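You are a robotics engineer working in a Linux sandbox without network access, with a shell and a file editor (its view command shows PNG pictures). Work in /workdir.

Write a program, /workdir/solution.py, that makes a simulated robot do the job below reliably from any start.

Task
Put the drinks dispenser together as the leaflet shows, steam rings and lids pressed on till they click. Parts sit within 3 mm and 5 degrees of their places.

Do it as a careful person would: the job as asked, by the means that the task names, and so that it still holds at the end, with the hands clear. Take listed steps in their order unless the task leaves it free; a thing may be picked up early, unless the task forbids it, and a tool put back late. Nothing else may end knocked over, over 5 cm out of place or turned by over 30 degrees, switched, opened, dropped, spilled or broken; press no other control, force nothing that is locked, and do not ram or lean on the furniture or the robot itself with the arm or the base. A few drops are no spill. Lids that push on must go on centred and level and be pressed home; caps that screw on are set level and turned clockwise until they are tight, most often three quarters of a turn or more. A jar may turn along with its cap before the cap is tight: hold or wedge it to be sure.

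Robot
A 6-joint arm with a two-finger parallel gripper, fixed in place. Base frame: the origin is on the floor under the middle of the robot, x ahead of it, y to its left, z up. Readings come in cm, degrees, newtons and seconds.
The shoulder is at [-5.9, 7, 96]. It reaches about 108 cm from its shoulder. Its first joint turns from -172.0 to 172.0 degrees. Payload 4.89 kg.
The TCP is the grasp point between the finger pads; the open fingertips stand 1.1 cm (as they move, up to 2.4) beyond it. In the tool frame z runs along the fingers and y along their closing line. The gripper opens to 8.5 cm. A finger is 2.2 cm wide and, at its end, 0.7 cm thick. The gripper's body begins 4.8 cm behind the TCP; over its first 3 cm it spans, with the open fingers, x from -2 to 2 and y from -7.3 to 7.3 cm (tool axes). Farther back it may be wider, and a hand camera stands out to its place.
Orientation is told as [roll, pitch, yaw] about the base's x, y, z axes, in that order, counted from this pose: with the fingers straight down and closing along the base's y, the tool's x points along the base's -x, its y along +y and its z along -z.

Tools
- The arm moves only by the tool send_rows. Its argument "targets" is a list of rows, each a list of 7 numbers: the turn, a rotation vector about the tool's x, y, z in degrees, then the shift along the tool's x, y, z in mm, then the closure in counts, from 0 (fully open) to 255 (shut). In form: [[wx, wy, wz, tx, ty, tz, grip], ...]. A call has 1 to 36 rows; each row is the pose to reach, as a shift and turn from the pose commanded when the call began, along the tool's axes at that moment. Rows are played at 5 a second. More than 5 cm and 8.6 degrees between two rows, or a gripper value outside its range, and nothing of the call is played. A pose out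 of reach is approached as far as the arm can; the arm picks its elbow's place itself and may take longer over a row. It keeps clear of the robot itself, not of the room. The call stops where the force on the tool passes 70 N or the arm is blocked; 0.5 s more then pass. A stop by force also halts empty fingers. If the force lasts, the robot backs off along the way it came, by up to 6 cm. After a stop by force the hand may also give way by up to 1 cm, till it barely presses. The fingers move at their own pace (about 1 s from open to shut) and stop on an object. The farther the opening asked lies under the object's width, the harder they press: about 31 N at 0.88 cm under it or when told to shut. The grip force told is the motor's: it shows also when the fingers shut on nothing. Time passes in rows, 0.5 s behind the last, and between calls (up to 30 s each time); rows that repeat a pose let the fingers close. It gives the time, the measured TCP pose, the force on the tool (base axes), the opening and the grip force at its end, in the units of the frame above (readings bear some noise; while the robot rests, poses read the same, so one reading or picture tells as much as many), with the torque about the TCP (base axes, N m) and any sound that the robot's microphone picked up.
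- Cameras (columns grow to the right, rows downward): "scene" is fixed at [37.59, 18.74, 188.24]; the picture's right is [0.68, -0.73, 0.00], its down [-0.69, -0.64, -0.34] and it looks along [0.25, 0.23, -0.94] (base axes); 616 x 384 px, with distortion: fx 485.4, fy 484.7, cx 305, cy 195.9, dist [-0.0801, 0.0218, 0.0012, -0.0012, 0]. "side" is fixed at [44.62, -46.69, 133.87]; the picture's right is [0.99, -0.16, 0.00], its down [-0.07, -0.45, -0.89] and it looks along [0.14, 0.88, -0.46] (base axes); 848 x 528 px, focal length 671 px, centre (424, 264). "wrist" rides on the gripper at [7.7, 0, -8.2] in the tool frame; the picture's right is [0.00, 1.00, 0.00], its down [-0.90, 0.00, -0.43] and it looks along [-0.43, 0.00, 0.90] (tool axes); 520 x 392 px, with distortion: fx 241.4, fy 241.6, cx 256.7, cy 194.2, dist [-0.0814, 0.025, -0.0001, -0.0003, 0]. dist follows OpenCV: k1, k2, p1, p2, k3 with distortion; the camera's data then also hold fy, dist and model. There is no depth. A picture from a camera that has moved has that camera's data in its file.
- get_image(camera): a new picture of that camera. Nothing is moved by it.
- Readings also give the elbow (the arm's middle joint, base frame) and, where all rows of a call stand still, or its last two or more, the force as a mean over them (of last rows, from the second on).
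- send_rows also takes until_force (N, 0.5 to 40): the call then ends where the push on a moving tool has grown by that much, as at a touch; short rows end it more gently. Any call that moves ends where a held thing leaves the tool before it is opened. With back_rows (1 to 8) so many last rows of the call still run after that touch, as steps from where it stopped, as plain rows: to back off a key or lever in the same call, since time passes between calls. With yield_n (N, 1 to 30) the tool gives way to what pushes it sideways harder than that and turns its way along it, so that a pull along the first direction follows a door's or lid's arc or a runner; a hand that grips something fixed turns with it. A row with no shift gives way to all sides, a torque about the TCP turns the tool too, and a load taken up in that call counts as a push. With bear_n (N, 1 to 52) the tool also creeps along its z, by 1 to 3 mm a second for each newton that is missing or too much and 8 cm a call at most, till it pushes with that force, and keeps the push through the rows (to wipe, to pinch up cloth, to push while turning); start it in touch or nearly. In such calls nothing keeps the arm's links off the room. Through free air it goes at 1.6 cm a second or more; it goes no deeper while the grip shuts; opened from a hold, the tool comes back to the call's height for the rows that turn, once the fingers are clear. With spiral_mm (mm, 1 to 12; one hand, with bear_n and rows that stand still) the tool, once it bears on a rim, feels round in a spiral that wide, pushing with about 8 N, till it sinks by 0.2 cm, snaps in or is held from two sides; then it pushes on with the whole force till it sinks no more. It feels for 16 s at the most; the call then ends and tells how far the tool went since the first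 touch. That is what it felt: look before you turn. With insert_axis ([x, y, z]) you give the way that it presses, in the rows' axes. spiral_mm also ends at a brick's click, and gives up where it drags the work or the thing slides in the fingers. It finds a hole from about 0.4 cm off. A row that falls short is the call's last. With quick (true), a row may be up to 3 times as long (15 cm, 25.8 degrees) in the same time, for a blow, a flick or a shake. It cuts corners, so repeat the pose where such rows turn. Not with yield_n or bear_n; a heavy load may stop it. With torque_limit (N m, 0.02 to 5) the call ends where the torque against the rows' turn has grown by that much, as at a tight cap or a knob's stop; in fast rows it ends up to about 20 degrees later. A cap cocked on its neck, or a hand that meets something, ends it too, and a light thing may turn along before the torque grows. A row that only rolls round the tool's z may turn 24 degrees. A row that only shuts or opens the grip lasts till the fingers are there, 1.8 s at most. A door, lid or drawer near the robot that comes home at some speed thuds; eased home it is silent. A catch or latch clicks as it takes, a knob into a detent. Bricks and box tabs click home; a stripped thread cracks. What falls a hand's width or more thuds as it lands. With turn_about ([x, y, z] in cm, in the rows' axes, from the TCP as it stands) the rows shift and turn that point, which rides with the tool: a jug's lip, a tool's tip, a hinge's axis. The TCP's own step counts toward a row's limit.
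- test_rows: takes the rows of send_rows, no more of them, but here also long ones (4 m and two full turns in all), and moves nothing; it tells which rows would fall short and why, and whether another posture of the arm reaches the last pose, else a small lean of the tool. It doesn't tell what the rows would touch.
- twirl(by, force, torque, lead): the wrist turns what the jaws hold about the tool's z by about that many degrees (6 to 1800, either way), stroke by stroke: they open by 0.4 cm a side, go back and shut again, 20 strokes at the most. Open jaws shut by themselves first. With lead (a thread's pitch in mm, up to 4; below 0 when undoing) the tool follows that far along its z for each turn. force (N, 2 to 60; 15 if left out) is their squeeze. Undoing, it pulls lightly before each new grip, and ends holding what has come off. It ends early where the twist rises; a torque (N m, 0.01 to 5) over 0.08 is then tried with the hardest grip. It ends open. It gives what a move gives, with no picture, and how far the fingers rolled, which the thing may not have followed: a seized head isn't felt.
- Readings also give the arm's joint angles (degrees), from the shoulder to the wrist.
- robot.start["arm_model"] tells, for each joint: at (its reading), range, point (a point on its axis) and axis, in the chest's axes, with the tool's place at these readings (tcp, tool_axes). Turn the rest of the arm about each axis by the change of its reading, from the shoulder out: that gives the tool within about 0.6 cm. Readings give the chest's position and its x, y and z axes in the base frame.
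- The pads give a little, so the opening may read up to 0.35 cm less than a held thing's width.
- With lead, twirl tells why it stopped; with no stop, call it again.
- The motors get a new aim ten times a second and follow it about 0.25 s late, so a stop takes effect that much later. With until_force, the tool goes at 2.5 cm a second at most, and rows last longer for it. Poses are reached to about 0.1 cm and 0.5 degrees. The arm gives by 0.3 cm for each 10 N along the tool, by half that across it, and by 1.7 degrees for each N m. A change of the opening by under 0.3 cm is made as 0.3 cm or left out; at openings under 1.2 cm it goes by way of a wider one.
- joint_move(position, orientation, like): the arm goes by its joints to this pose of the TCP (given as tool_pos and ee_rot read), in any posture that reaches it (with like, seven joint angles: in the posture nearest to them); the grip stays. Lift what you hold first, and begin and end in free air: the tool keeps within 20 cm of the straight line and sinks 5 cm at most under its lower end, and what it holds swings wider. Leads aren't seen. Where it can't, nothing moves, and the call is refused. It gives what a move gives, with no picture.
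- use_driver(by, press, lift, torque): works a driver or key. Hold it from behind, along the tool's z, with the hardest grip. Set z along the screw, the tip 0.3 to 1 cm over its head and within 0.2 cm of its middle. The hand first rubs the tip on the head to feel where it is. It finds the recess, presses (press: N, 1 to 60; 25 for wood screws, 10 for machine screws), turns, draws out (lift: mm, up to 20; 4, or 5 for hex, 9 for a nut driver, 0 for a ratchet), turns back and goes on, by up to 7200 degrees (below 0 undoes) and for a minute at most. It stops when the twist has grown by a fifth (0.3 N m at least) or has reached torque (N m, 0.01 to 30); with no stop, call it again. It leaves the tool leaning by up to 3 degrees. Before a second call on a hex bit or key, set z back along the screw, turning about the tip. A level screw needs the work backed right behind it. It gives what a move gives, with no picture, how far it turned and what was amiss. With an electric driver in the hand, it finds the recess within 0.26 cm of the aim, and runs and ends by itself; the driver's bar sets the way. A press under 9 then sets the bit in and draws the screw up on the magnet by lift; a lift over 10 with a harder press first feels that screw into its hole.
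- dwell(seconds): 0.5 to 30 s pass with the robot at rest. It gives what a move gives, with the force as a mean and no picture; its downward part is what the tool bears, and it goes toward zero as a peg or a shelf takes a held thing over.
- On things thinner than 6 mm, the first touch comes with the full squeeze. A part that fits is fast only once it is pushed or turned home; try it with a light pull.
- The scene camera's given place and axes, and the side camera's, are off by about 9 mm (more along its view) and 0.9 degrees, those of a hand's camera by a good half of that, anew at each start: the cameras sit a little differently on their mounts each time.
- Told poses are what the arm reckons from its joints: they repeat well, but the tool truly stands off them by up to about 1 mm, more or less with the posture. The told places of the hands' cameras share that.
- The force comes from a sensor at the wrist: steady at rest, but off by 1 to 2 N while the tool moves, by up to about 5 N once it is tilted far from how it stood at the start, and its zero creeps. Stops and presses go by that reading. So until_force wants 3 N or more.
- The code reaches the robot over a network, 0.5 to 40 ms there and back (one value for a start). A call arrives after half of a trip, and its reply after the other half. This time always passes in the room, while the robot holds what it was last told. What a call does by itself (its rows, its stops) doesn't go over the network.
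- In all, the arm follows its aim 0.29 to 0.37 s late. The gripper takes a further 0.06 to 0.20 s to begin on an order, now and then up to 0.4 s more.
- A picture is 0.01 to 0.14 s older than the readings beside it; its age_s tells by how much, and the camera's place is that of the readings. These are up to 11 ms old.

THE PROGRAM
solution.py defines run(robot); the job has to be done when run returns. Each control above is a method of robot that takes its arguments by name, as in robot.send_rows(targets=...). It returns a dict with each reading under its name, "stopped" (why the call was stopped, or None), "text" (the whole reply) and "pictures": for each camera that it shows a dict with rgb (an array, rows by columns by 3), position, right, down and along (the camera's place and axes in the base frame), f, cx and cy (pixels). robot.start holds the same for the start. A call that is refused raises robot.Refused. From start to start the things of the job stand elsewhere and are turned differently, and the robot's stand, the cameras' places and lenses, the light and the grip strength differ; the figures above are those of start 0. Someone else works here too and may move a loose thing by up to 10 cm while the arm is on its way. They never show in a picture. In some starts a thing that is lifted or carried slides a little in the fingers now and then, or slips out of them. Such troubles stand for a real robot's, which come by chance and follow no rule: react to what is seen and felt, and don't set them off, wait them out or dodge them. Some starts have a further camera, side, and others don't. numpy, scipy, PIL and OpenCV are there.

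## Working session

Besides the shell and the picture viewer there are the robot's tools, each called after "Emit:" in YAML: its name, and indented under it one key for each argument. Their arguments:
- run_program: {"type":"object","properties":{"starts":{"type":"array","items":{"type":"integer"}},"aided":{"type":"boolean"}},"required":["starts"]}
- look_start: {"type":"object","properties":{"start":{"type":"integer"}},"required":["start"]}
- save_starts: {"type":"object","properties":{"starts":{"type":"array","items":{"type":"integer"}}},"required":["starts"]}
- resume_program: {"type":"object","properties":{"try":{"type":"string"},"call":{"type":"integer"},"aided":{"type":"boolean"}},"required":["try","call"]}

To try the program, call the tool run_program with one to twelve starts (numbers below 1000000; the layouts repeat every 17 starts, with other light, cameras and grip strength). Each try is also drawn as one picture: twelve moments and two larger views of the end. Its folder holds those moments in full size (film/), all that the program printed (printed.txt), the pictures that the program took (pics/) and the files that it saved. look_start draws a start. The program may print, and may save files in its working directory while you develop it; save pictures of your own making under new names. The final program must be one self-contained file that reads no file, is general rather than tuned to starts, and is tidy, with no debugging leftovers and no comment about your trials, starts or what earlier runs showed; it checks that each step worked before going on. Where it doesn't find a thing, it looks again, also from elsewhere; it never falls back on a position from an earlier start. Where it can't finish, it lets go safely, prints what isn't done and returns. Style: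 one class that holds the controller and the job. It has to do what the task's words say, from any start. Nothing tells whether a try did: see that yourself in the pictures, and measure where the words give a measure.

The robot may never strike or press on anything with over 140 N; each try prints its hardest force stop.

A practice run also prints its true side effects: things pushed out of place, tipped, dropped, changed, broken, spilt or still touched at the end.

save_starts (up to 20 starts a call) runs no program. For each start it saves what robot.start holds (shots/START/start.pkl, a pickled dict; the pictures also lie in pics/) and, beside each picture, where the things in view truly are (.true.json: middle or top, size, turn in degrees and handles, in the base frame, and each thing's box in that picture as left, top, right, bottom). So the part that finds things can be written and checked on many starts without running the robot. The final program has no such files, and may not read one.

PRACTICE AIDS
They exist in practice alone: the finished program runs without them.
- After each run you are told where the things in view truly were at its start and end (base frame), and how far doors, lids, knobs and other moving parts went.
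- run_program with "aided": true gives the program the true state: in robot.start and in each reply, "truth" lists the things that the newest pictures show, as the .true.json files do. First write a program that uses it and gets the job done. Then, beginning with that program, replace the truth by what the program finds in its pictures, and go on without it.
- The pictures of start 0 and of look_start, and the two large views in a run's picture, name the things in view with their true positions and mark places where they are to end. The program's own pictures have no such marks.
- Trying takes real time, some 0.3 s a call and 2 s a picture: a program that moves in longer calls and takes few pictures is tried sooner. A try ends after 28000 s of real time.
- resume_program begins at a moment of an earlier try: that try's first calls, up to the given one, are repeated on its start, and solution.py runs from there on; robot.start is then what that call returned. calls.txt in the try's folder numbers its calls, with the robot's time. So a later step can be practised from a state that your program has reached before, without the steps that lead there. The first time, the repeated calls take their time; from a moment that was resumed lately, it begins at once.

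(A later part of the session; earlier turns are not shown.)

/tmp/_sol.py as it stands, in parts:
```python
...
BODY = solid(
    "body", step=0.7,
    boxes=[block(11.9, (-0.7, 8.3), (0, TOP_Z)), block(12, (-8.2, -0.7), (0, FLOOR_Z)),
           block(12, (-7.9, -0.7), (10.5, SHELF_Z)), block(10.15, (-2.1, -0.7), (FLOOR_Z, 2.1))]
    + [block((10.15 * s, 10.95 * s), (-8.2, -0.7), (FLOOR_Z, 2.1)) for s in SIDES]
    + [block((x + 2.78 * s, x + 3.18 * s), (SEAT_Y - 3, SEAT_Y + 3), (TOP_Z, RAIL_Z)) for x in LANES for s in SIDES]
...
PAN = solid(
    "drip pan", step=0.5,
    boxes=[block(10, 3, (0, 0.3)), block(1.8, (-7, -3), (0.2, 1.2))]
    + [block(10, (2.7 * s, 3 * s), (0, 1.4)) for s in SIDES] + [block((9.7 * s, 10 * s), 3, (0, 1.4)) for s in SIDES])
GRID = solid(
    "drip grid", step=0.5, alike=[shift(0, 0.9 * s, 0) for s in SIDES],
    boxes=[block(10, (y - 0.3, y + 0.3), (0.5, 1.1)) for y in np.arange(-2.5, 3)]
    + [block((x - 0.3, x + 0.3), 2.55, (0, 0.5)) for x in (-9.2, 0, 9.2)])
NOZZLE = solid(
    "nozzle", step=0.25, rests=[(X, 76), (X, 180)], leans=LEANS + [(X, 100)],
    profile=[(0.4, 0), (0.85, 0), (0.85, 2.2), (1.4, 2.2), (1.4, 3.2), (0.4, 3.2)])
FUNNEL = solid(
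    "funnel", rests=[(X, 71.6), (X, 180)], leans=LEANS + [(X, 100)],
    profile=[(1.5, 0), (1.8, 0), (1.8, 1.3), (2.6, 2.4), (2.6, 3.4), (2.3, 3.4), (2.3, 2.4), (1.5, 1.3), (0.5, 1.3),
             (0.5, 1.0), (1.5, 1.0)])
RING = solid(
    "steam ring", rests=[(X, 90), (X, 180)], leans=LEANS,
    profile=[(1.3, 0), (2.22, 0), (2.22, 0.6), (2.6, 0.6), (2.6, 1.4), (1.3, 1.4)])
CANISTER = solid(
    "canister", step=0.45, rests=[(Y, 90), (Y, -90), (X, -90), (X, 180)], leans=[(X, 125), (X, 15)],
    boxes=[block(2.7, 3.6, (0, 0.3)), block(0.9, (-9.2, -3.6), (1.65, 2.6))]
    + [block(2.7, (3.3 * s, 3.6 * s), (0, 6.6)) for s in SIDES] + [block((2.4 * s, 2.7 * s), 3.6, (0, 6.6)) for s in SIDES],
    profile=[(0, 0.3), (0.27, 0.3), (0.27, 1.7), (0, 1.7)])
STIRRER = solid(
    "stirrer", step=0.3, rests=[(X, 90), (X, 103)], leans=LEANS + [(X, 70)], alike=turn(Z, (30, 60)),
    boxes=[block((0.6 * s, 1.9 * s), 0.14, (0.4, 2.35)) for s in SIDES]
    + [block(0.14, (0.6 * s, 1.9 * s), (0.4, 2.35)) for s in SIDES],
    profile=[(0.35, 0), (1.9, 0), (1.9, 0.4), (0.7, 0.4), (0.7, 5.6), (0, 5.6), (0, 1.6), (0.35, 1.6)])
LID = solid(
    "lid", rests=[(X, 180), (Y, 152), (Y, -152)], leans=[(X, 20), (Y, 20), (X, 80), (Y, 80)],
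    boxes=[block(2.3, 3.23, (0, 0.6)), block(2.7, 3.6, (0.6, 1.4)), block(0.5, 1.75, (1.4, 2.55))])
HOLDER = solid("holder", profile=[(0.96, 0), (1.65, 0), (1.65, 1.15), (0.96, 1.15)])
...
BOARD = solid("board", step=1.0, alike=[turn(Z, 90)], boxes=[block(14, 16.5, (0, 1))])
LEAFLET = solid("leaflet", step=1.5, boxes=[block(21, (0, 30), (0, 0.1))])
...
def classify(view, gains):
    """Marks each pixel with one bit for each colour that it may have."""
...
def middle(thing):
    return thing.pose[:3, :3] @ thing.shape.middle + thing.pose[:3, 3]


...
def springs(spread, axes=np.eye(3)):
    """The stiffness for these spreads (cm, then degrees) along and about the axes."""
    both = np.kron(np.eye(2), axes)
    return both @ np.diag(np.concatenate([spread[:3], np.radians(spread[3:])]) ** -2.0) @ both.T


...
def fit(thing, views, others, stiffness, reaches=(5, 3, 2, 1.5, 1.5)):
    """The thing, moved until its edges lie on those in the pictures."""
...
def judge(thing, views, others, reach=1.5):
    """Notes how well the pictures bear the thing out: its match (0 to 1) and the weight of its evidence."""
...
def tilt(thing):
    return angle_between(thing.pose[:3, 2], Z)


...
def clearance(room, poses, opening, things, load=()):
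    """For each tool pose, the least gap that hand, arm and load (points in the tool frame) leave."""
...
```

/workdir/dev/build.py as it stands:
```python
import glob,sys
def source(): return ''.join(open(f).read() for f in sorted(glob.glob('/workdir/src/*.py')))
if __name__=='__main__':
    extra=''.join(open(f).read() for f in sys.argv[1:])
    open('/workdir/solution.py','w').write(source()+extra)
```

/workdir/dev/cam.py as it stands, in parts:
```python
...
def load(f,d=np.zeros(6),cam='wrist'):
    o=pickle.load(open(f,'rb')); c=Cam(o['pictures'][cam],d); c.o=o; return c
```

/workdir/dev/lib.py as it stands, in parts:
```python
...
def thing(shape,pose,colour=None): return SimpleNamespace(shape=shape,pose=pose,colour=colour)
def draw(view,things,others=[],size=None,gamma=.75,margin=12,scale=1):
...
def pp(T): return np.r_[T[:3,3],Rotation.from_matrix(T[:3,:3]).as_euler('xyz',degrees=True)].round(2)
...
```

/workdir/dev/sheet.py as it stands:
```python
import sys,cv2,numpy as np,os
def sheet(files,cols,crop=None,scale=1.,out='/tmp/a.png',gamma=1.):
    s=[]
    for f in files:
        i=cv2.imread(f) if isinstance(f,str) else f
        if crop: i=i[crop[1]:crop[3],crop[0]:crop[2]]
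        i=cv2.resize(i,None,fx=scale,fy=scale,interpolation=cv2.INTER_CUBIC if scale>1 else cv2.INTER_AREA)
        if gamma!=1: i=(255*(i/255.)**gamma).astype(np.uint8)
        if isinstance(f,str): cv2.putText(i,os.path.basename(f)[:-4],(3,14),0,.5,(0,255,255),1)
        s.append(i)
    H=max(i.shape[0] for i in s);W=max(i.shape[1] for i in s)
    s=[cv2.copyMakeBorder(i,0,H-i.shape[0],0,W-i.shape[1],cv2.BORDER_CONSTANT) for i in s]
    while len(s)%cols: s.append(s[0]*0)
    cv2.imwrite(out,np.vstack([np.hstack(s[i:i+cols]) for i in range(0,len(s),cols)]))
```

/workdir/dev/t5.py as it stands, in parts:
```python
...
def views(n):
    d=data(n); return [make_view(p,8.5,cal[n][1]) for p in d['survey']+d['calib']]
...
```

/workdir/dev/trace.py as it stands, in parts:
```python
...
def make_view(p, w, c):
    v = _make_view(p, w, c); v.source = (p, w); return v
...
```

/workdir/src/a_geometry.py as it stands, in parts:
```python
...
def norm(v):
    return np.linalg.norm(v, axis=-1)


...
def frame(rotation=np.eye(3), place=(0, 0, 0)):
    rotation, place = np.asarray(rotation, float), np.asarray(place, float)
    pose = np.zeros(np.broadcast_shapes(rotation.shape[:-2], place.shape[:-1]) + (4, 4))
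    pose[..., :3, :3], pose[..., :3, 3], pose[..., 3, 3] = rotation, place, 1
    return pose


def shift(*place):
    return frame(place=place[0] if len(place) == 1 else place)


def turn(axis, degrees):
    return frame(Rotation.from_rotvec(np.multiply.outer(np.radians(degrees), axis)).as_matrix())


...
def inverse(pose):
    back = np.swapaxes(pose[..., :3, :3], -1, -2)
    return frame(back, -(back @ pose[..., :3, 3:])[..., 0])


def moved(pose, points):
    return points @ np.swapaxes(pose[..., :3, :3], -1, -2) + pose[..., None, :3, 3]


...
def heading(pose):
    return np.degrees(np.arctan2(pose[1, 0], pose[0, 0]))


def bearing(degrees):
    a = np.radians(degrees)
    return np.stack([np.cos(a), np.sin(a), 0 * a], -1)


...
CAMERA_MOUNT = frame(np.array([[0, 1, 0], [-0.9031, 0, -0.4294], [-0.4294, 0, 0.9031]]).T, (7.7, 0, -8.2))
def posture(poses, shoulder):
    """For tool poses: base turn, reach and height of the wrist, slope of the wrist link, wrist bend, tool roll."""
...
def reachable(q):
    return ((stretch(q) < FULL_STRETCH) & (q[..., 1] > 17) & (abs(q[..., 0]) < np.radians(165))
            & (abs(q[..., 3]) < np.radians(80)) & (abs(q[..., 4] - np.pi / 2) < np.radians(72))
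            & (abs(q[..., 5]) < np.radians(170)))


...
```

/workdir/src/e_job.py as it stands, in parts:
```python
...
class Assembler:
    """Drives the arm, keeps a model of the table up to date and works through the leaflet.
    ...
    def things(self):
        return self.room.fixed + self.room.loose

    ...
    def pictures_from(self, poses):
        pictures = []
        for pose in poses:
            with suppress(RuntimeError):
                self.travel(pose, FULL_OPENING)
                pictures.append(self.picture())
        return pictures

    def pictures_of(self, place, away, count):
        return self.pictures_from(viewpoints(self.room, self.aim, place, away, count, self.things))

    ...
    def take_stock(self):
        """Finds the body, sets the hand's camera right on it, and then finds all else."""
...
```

View /tmp/a.png

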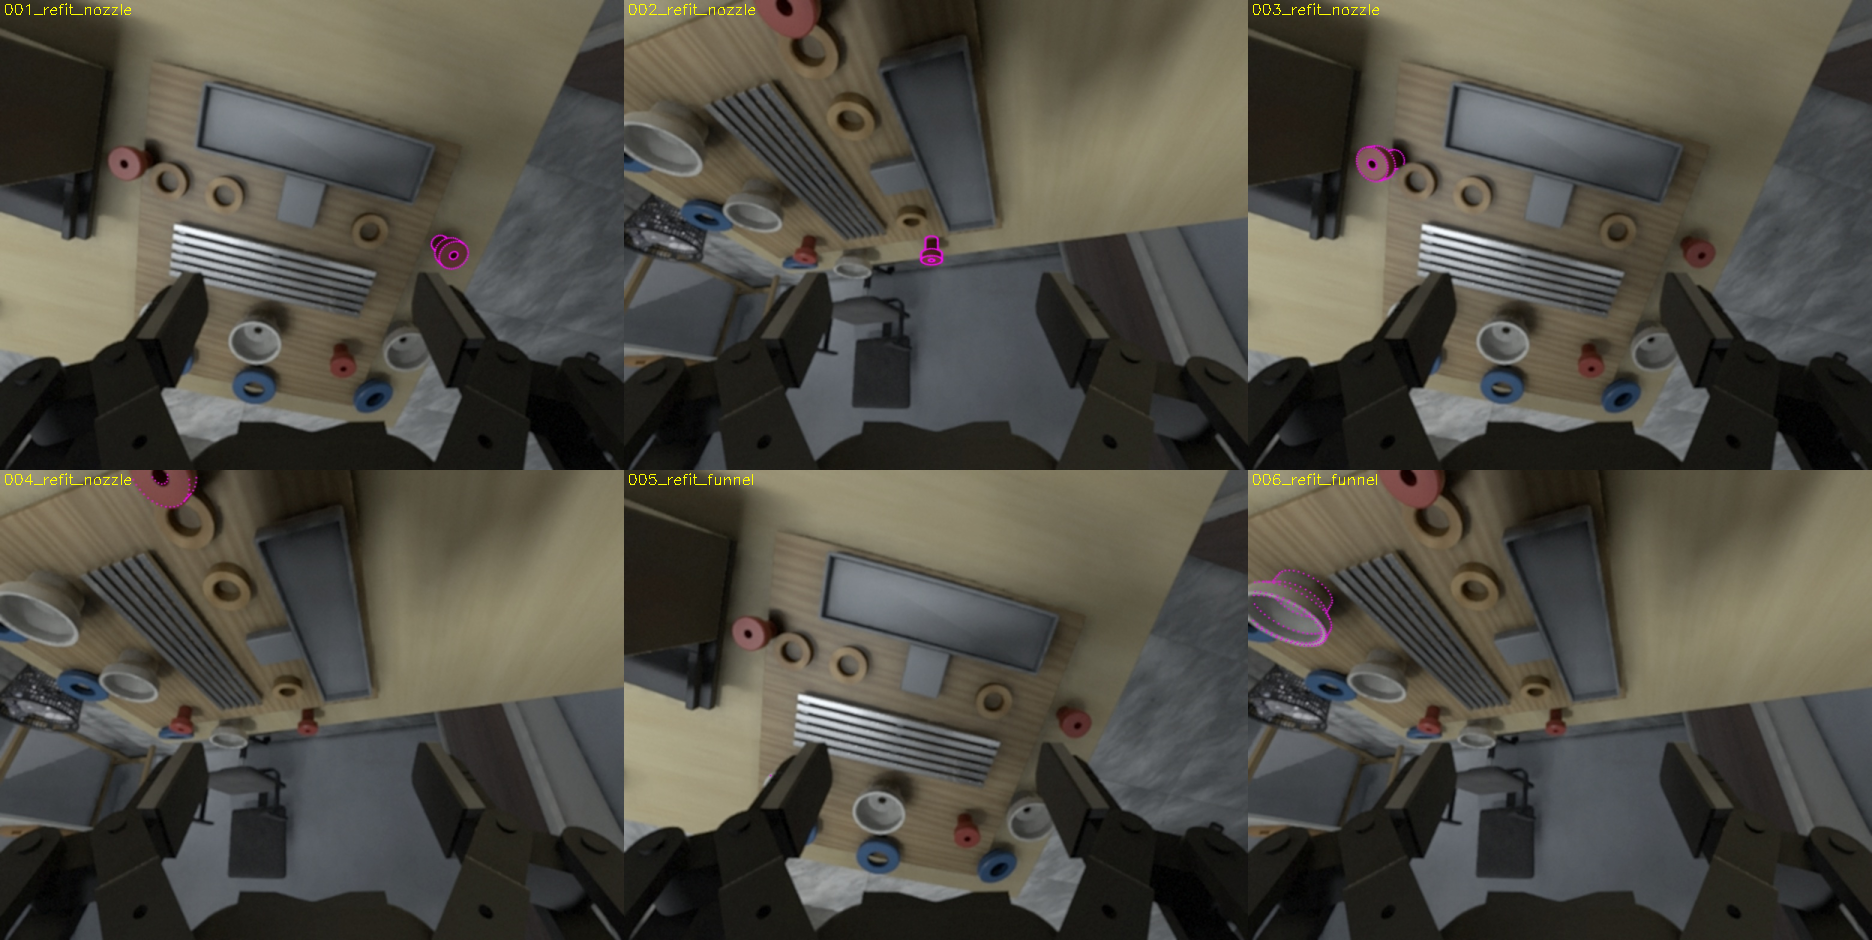

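```bash
cd /workdir/dev; cat >> lib.py <<'E'
SH={s.name:s for s in (BODY,PAN,GRID,NOZZLE,FUNNEL,RING,CANISTER,STIRRER,LID,LEAFLET,BOARD,HOLDER)}
def kept(run):
    out=[]; f=open(glob.glob(f'/workdir/runs/{run}*/views.pkl')[0],'rb')
    while True:
        try: d=pickle.load(f)
        except EOFError: return out
        d=SimpleNamespace(**d); d.things=[thing(SH[a],p,c) for a,c,p in d.things]; d.room=[thing(SH[a],p,c) for a,c,p in d.room]; out.append(d)
def vw(d):
    V=[make_view(p,w,d.correction) for p,w in d.views]
    for v in V: classify(v,d.gains)
    return V
def oth(d,t): return [o for o in d.room if o.shape is not BOARD and (o.shape is not t.shape or norm(middle(o)-middle(t))>2)]
E
cat > t16.py <<'E'
from lib import *
D=kept('012'); d=[d for d in D if d.things[0].shape is PAN][1]; V=vw(d); t=d.things[0]
x=[x for x in d.truth if 'pan' in x['name']][0]; T=thing(PAN,shift(*x['centre'])@turn(Z,x['yaw'])@shift(-PAN.middle),'grey'); print(x,judge(T,V,oth(d,t)).match,judge(t,V,oth(d,t)).match,pp(inverse(T.pose)@t.pose))
f=judge(fit(T,V,oth(d,t),springs((1,1,.1,.1,.1,5)),(2,1.5,1.5)),V,oth(d,t)); print(f.match,pp(inverse(T.pose)@f.pose))
sheet([draw(V[0],[t],[],900)[200:700],draw(V[0],[T],[],900)[200:700],draw(V[3],[t],[],900)[200:700],draw(V[3],[T],[],900)[200:700]],2)
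E
python t16.py
```

```text
{'name': 'drip pan', 'centre': [81.9, 30.3, 75.7], 'size': [20.0, 10.0, 1.4], 'yaw': -45.0, 'tilt': 0, 'foot_top_z': [75.0, 76.4]} 0.29123162810559083 0.3497752307681468 [-0.1   0.26 -0.09 -0.    0.    0.54]
0.3625000343352408 [-0.09 -0.05 -0.09 -0.02  0.01  0.44]
```

View /tmp/a.png

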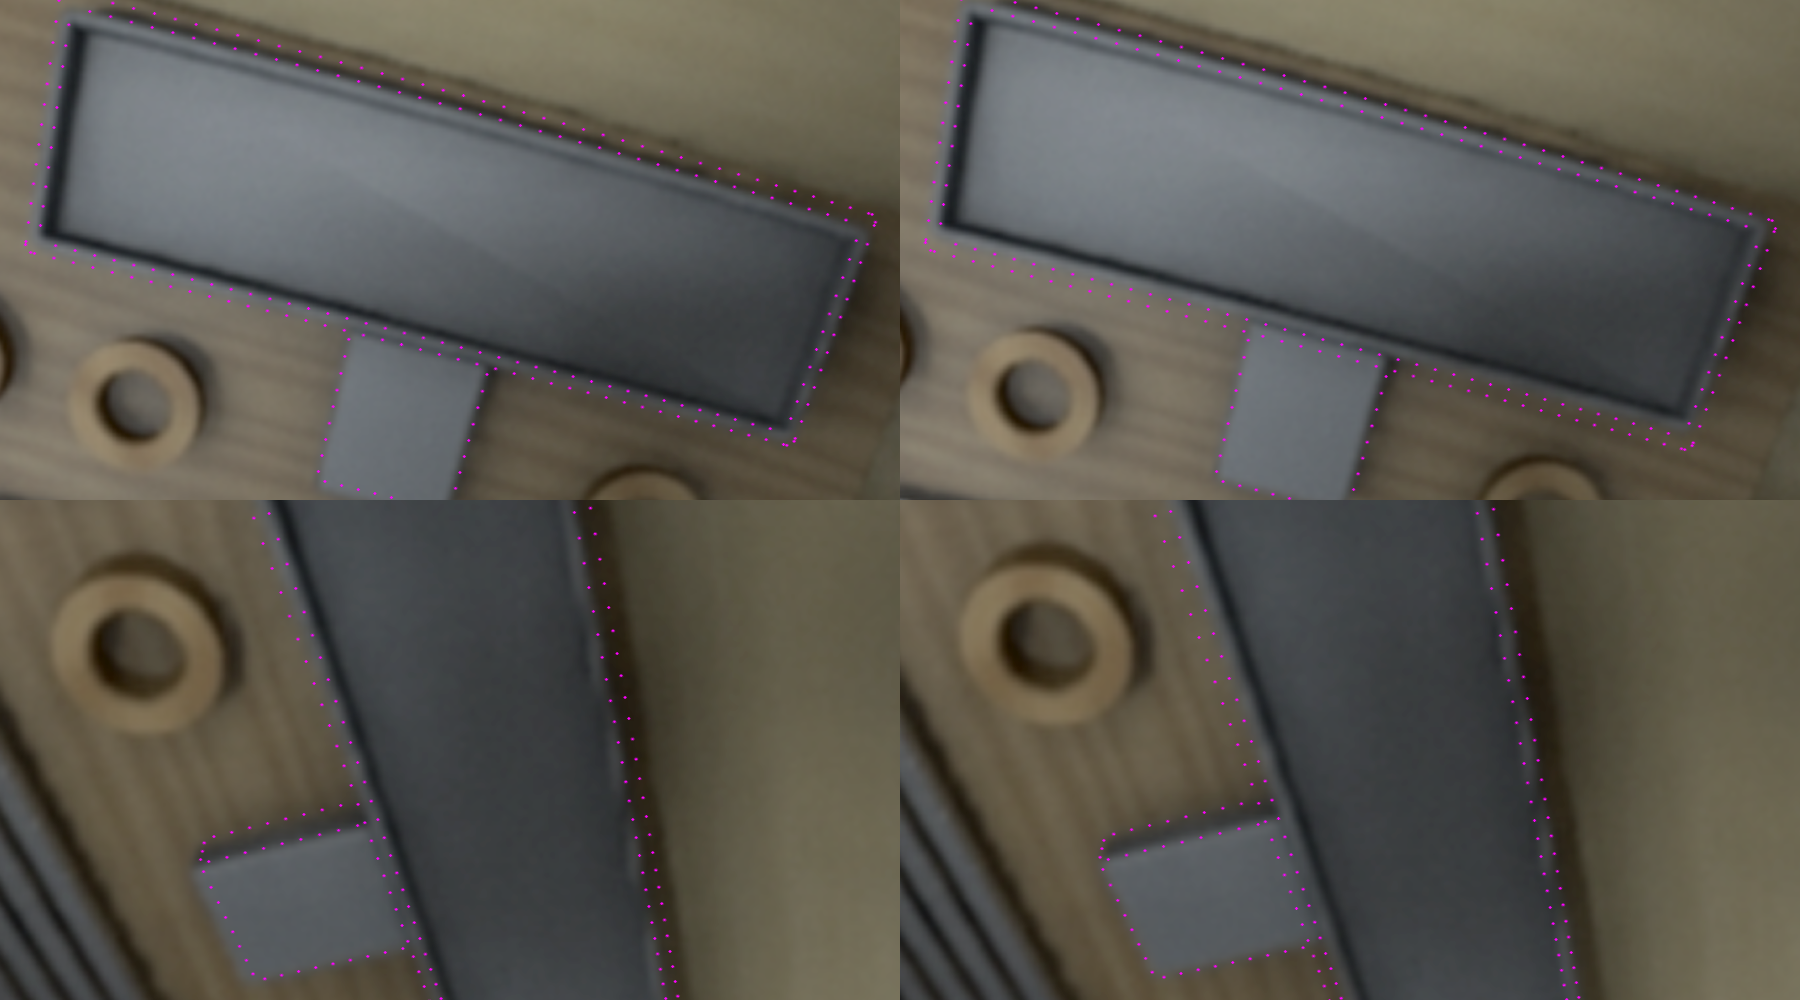

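```bash
cd /workdir; cat > dev/collect2.py <<'E'
import pickle
def run(robot):
    j=Assembler(robot); j.take_stock(); out=[]; b=j.room.body
    for shape in (PAN,GRID,NOZZLE,FUNNEL,RING,CANISTER,STIRRER,LID):
        c=[t for t in j.room.loose if t.shape is shape and tilt(t)<3 and t.colour!='brown']; t=min(c,key=lambda t:abs(norm(middle(t)[:2]-(6,0))-68)-(5 if norm(middle(t)-middle(b))>22 else 0))
        out.append((shape.name,t.colour,t.pose,j.pictures_of(middle(t),15.5+.4*shape.radius,6)))
    P=[]
    for at,away,n in (((-6,-4,11),17,4),((6,-4,11),17,4),((-6,4,15),17,4),((6,4,15),17,4)): P+=j.pictures_of(moved(b.pose,np.array([at],float))[0],away,n)
    for x,az,el in product((-9,0,9),(-125,-90,-55),(32,)):
        level=bearing(heading(b.pose)+az); up=np.radians(el); ahead=-np.cos(up-.2)*level-np.sin(up-.2)*Z; right=np.cross(level,Z)
        T=frame(np.array([right,np.cross(ahead,right),ahead]).T,moved(b.pose,np.array([[x,-4,2.]]))[0]+25*(np.cos(up)*level+np.sin(up)*Z))@inverse(CAMERA_MOUNT)@np.eye(4)
        for T in (T,T@CAMERA_MOUNT@turn(Z,180)@inverse(CAMERA_MOUNT)):
            if reachable(posture(T,j.room.shoulder)) and clearance(j.room,T[None],8.5,j.things)[0]>1.5: P+=j.pictures_from([T]); break
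    out.append(('body','grey',b.pose,P))
    pickle.dump(dict(sets=out,correction=j.correction,gains=j.gains,room=[(t.shape.name,t.colour,t.pose) for t in j.things]),open('close.pkl','wb')); print([len(o[3]) for o in out])
E
python dev/build.py dev/collect2.py
```

```text
(no output)
```

Emit:
run_program:
  starts: [7,16]

```text
start 7: the program crashed; ended at 31 s after 25 calls; force stops 0; side effects: none; picture: runs/013_start7/film.png
truly, at the start (base frame, cm): drinks dispenser body middle [58.5, 57.1, 81.9], turned -45.0 degrees; drip pan middle [85.4, 40.9, 75.7], turned -45.0 degrees; drip grid middle [77.2, 34.1, 75.5], turned -45.0 degrees; red nozzle middle [66.8, 45.8, 75.5], turned 150.0 degrees; mixing funnel middle [66.0, 35.6, 76.7], turned -45.0 degrees; orange canister middle [52.5, 76.9, 78.3], turned 130.0 degrees; powder stirrer middle [21.4, 88.1, 76.8], turned -114.0 degrees; red nozzle middle [88.7, 24.5, 75.6], turned 113.0 degrees; mixing funnel middle [72.4, 29.3, 76.7], turned -45.0 degrees; cocoa canister middle [41.7, 82.0, 78.3], turned -45.0 degrees; powder stirrer middle [33.8, 74.1, 77.8], turned -45.0 degrees; red nozzle middle [87.5, 33.1, 76.6], turned -45.0 degrees; mixing funnel middle [78.8, 22.9, 76.7], turned -45.0 degrees; tea canister middle [37.4, 90.6, 78.3], turned -36.0 degrees; powder stirrer middle [39.6, 55.2, 76.8], turned 44.0 degrees; steam ring middle [61.2, 30.8, 75.7], turned -45.0 degrees
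truly, at the end (base frame, cm): drinks dispenser body middle [58.5, 57.1, 81.9], turned -45.0 degrees; drip pan middle [85.4, 40.9, 75.7], turned -45.0 degrees; drip grid middle [77.2, 34.1, 75.5], turned -45.0 degrees; red nozzle middle [66.8, 45.8, 75.5], turned 150.0 degrees; mixing funnel middle [66.0, 35.6, 76.7], turned -45.0 degrees; orange canister middle [52.5, 76.9, 78.3], turned 130.0 degrees; powder stirrer middle [21.4, 88.1, 76.8], turned -114.0 degrees; red nozzle middle [88.7, 24.5, 75.6], turned 113.0 degrees; mixing funnel middle [72.4, 29.3, 76.7], turned -45.0 degrees; cocoa canister middle [41.7, 82.0, 78.3], turned -45.0 degrees; powder stirrer middle [33.8, 74.1, 77.8], turned -45.0 degrees; red nozzle middle [87.5, 33.1, 76.6], turned -45.0 degrees; mixing funnel middle [78.8, 22.9, 76.7], turned -45.0 degrees; tea canister middle [37.4, 90.6, 78.3], turned -36.0 degrees; powder stirrer middle [39.6, 55.2, 76.8], turned 44.0 degrees; steam ring middle [61.2, 30.8, 75.7], turned -45.0 degrees
Traceback (most recent call last):
  File "solution.py", line 1616, in run
    j=Assembler(robot); j.take_stock(); out=[]; b=j.room.body
                        ~~~~~~~~~~~~^^
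  File "solution.py", line 1288, in take_stock
    close = self.pictures_of(body.pose[:3, 3] + 13 * Z, 26, 7)
  File "solution.py", line 1254, in pictures_of
    return self.pictures_from(viewpoints(self.room, self.aim, place, away, count, self.things))
           ~~~~~~~~~~~~~~~~~~^^^^^^^^^^^^^^^^^^^^^^^^^^^^^^^^^^^^^^^^^^^^^^^^^^^^^^^^^^^^^^^^^^
  File "solution.py", line 1249, in pictures_from
    self.travel(pose, FULL_OPENING)
    ~~~~~~~~~~~^^^^^^^^^^^^^^^^^^^^
  File "solution.py", line 1224, in travel
    if not self.play([*(pose for leg in legs for pose in paced(leg)), target, target]):
           ~~~~~~~~~^^^^^^^^^^^^^^^^^^^^^^^^^^^^^^^^^^^^^^^^^^^^^^^^^^^^^^^^^^^^^^^^^^
  File "solution.py", line 1183, in play
    self.note(self.robot.send_rows(targets=rows, **options))
              ~~~~~~~~~~~~~~~~~~~~^^^^^^^^^^^^^^^^^^^^^^^^^
Refused: row 11 steps farther than a row can; nothing moved

start 16: the program ran to its end; ended at 324 s after 184 calls; force stops 0; side effects: none; picture: runs/013_start16/film.png
truly, at the start (base frame, cm): drinks dispenser body middle [65.6, 43.0, 81.9], turned -45.0 degrees; drip pan middle [92.5, 26.7, 75.7], turned -45.0 degrees; drip grid middle [84.3, 19.9, 75.5], turned -45.0 degrees; red nozzle middle [81.3, 39.1, 75.2], turned -140.0 degrees; mixing funnel middle [73.1, 21.5, 76.7], turned -45.0 degrees; orange canister middle [55.2, 61.5, 78.3], turned -45.0 degrees; powder stirrer middle [32.7, 67.0, 77.8], turned -148.0 degrees; red nozzle middle [96.0, 8.6, 75.6], turned 66.0 degrees; mixing funnel middle [79.5, 15.1, 76.7], turned -45.0 degrees; cocoa canister middle [48.8, 67.9, 78.3], turned -45.0 degrees; powder stirrer middle [40.9, 60.0, 77.8], turned -45.0 degrees; red nozzle middle [103.4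, 16.8, 75.6], turned 46.0 degrees; mixing funnel middle [85.8, 8.8, 76.7], turned -45.0 degrees; tea canister middle [42.4, 74.2, 78.3], turned -45.0 degrees; powder stirrer middle [44.6, 47.0, 77.8], turned -111.0 degrees; steam ring middle [68.3, 16.7, 75.7], turned -45.0 degrees
truly, at the end (base frame, cm): drinks dispenser body middle [65.6, 43.0, 81.9], turned -45.0 degrees; drip pan middle [92.5, 26.7, 75.7], turned -45.0 degrees; drip grid middle [84.3, 19.9, 75.5], turned -45.0 degrees; red nozzle middle [81.3, 39.1, 75.2], turned -140.0 degrees; mixing funnel middle [73.1, 21.5, 76.7], turned -45.0 degrees; orange canister middle [55.2, 61.5, 78.3], turned -45.0 degrees; powder stirrer middle [32.7, 67.0, 77.8], turned -148.0 degrees; red nozzle middle [96.0, 8.6, 75.6], turned 66.0 degrees; mixing funnel middle [78.0, 17.7, 76.7], turned -45.0 degrees; cocoa canister middle [48.8, 67.9, 78.3], turned -45.0 degrees; powder stirrer middle [40.9, 60.0, 77.8], turned -45.0 degrees; red nozzle middle [103.4, 16.8, 75.6], turned 46.0 degrees; mixing funnel middle [85.8, 8.8, 76.7], turned -45.0 degrees; tea canister middle [42.4, 74.2, 78.3], turned -45.0 degrees; powder stirrer middle [44.6, 47.0, 77.8], turned -111.0 degrees; steam ring middle [68.3, 16.7, 75.7], turned -45.0 degrees
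[6, 6, 6, 6, 6, 6, 6, 6, 25]
```

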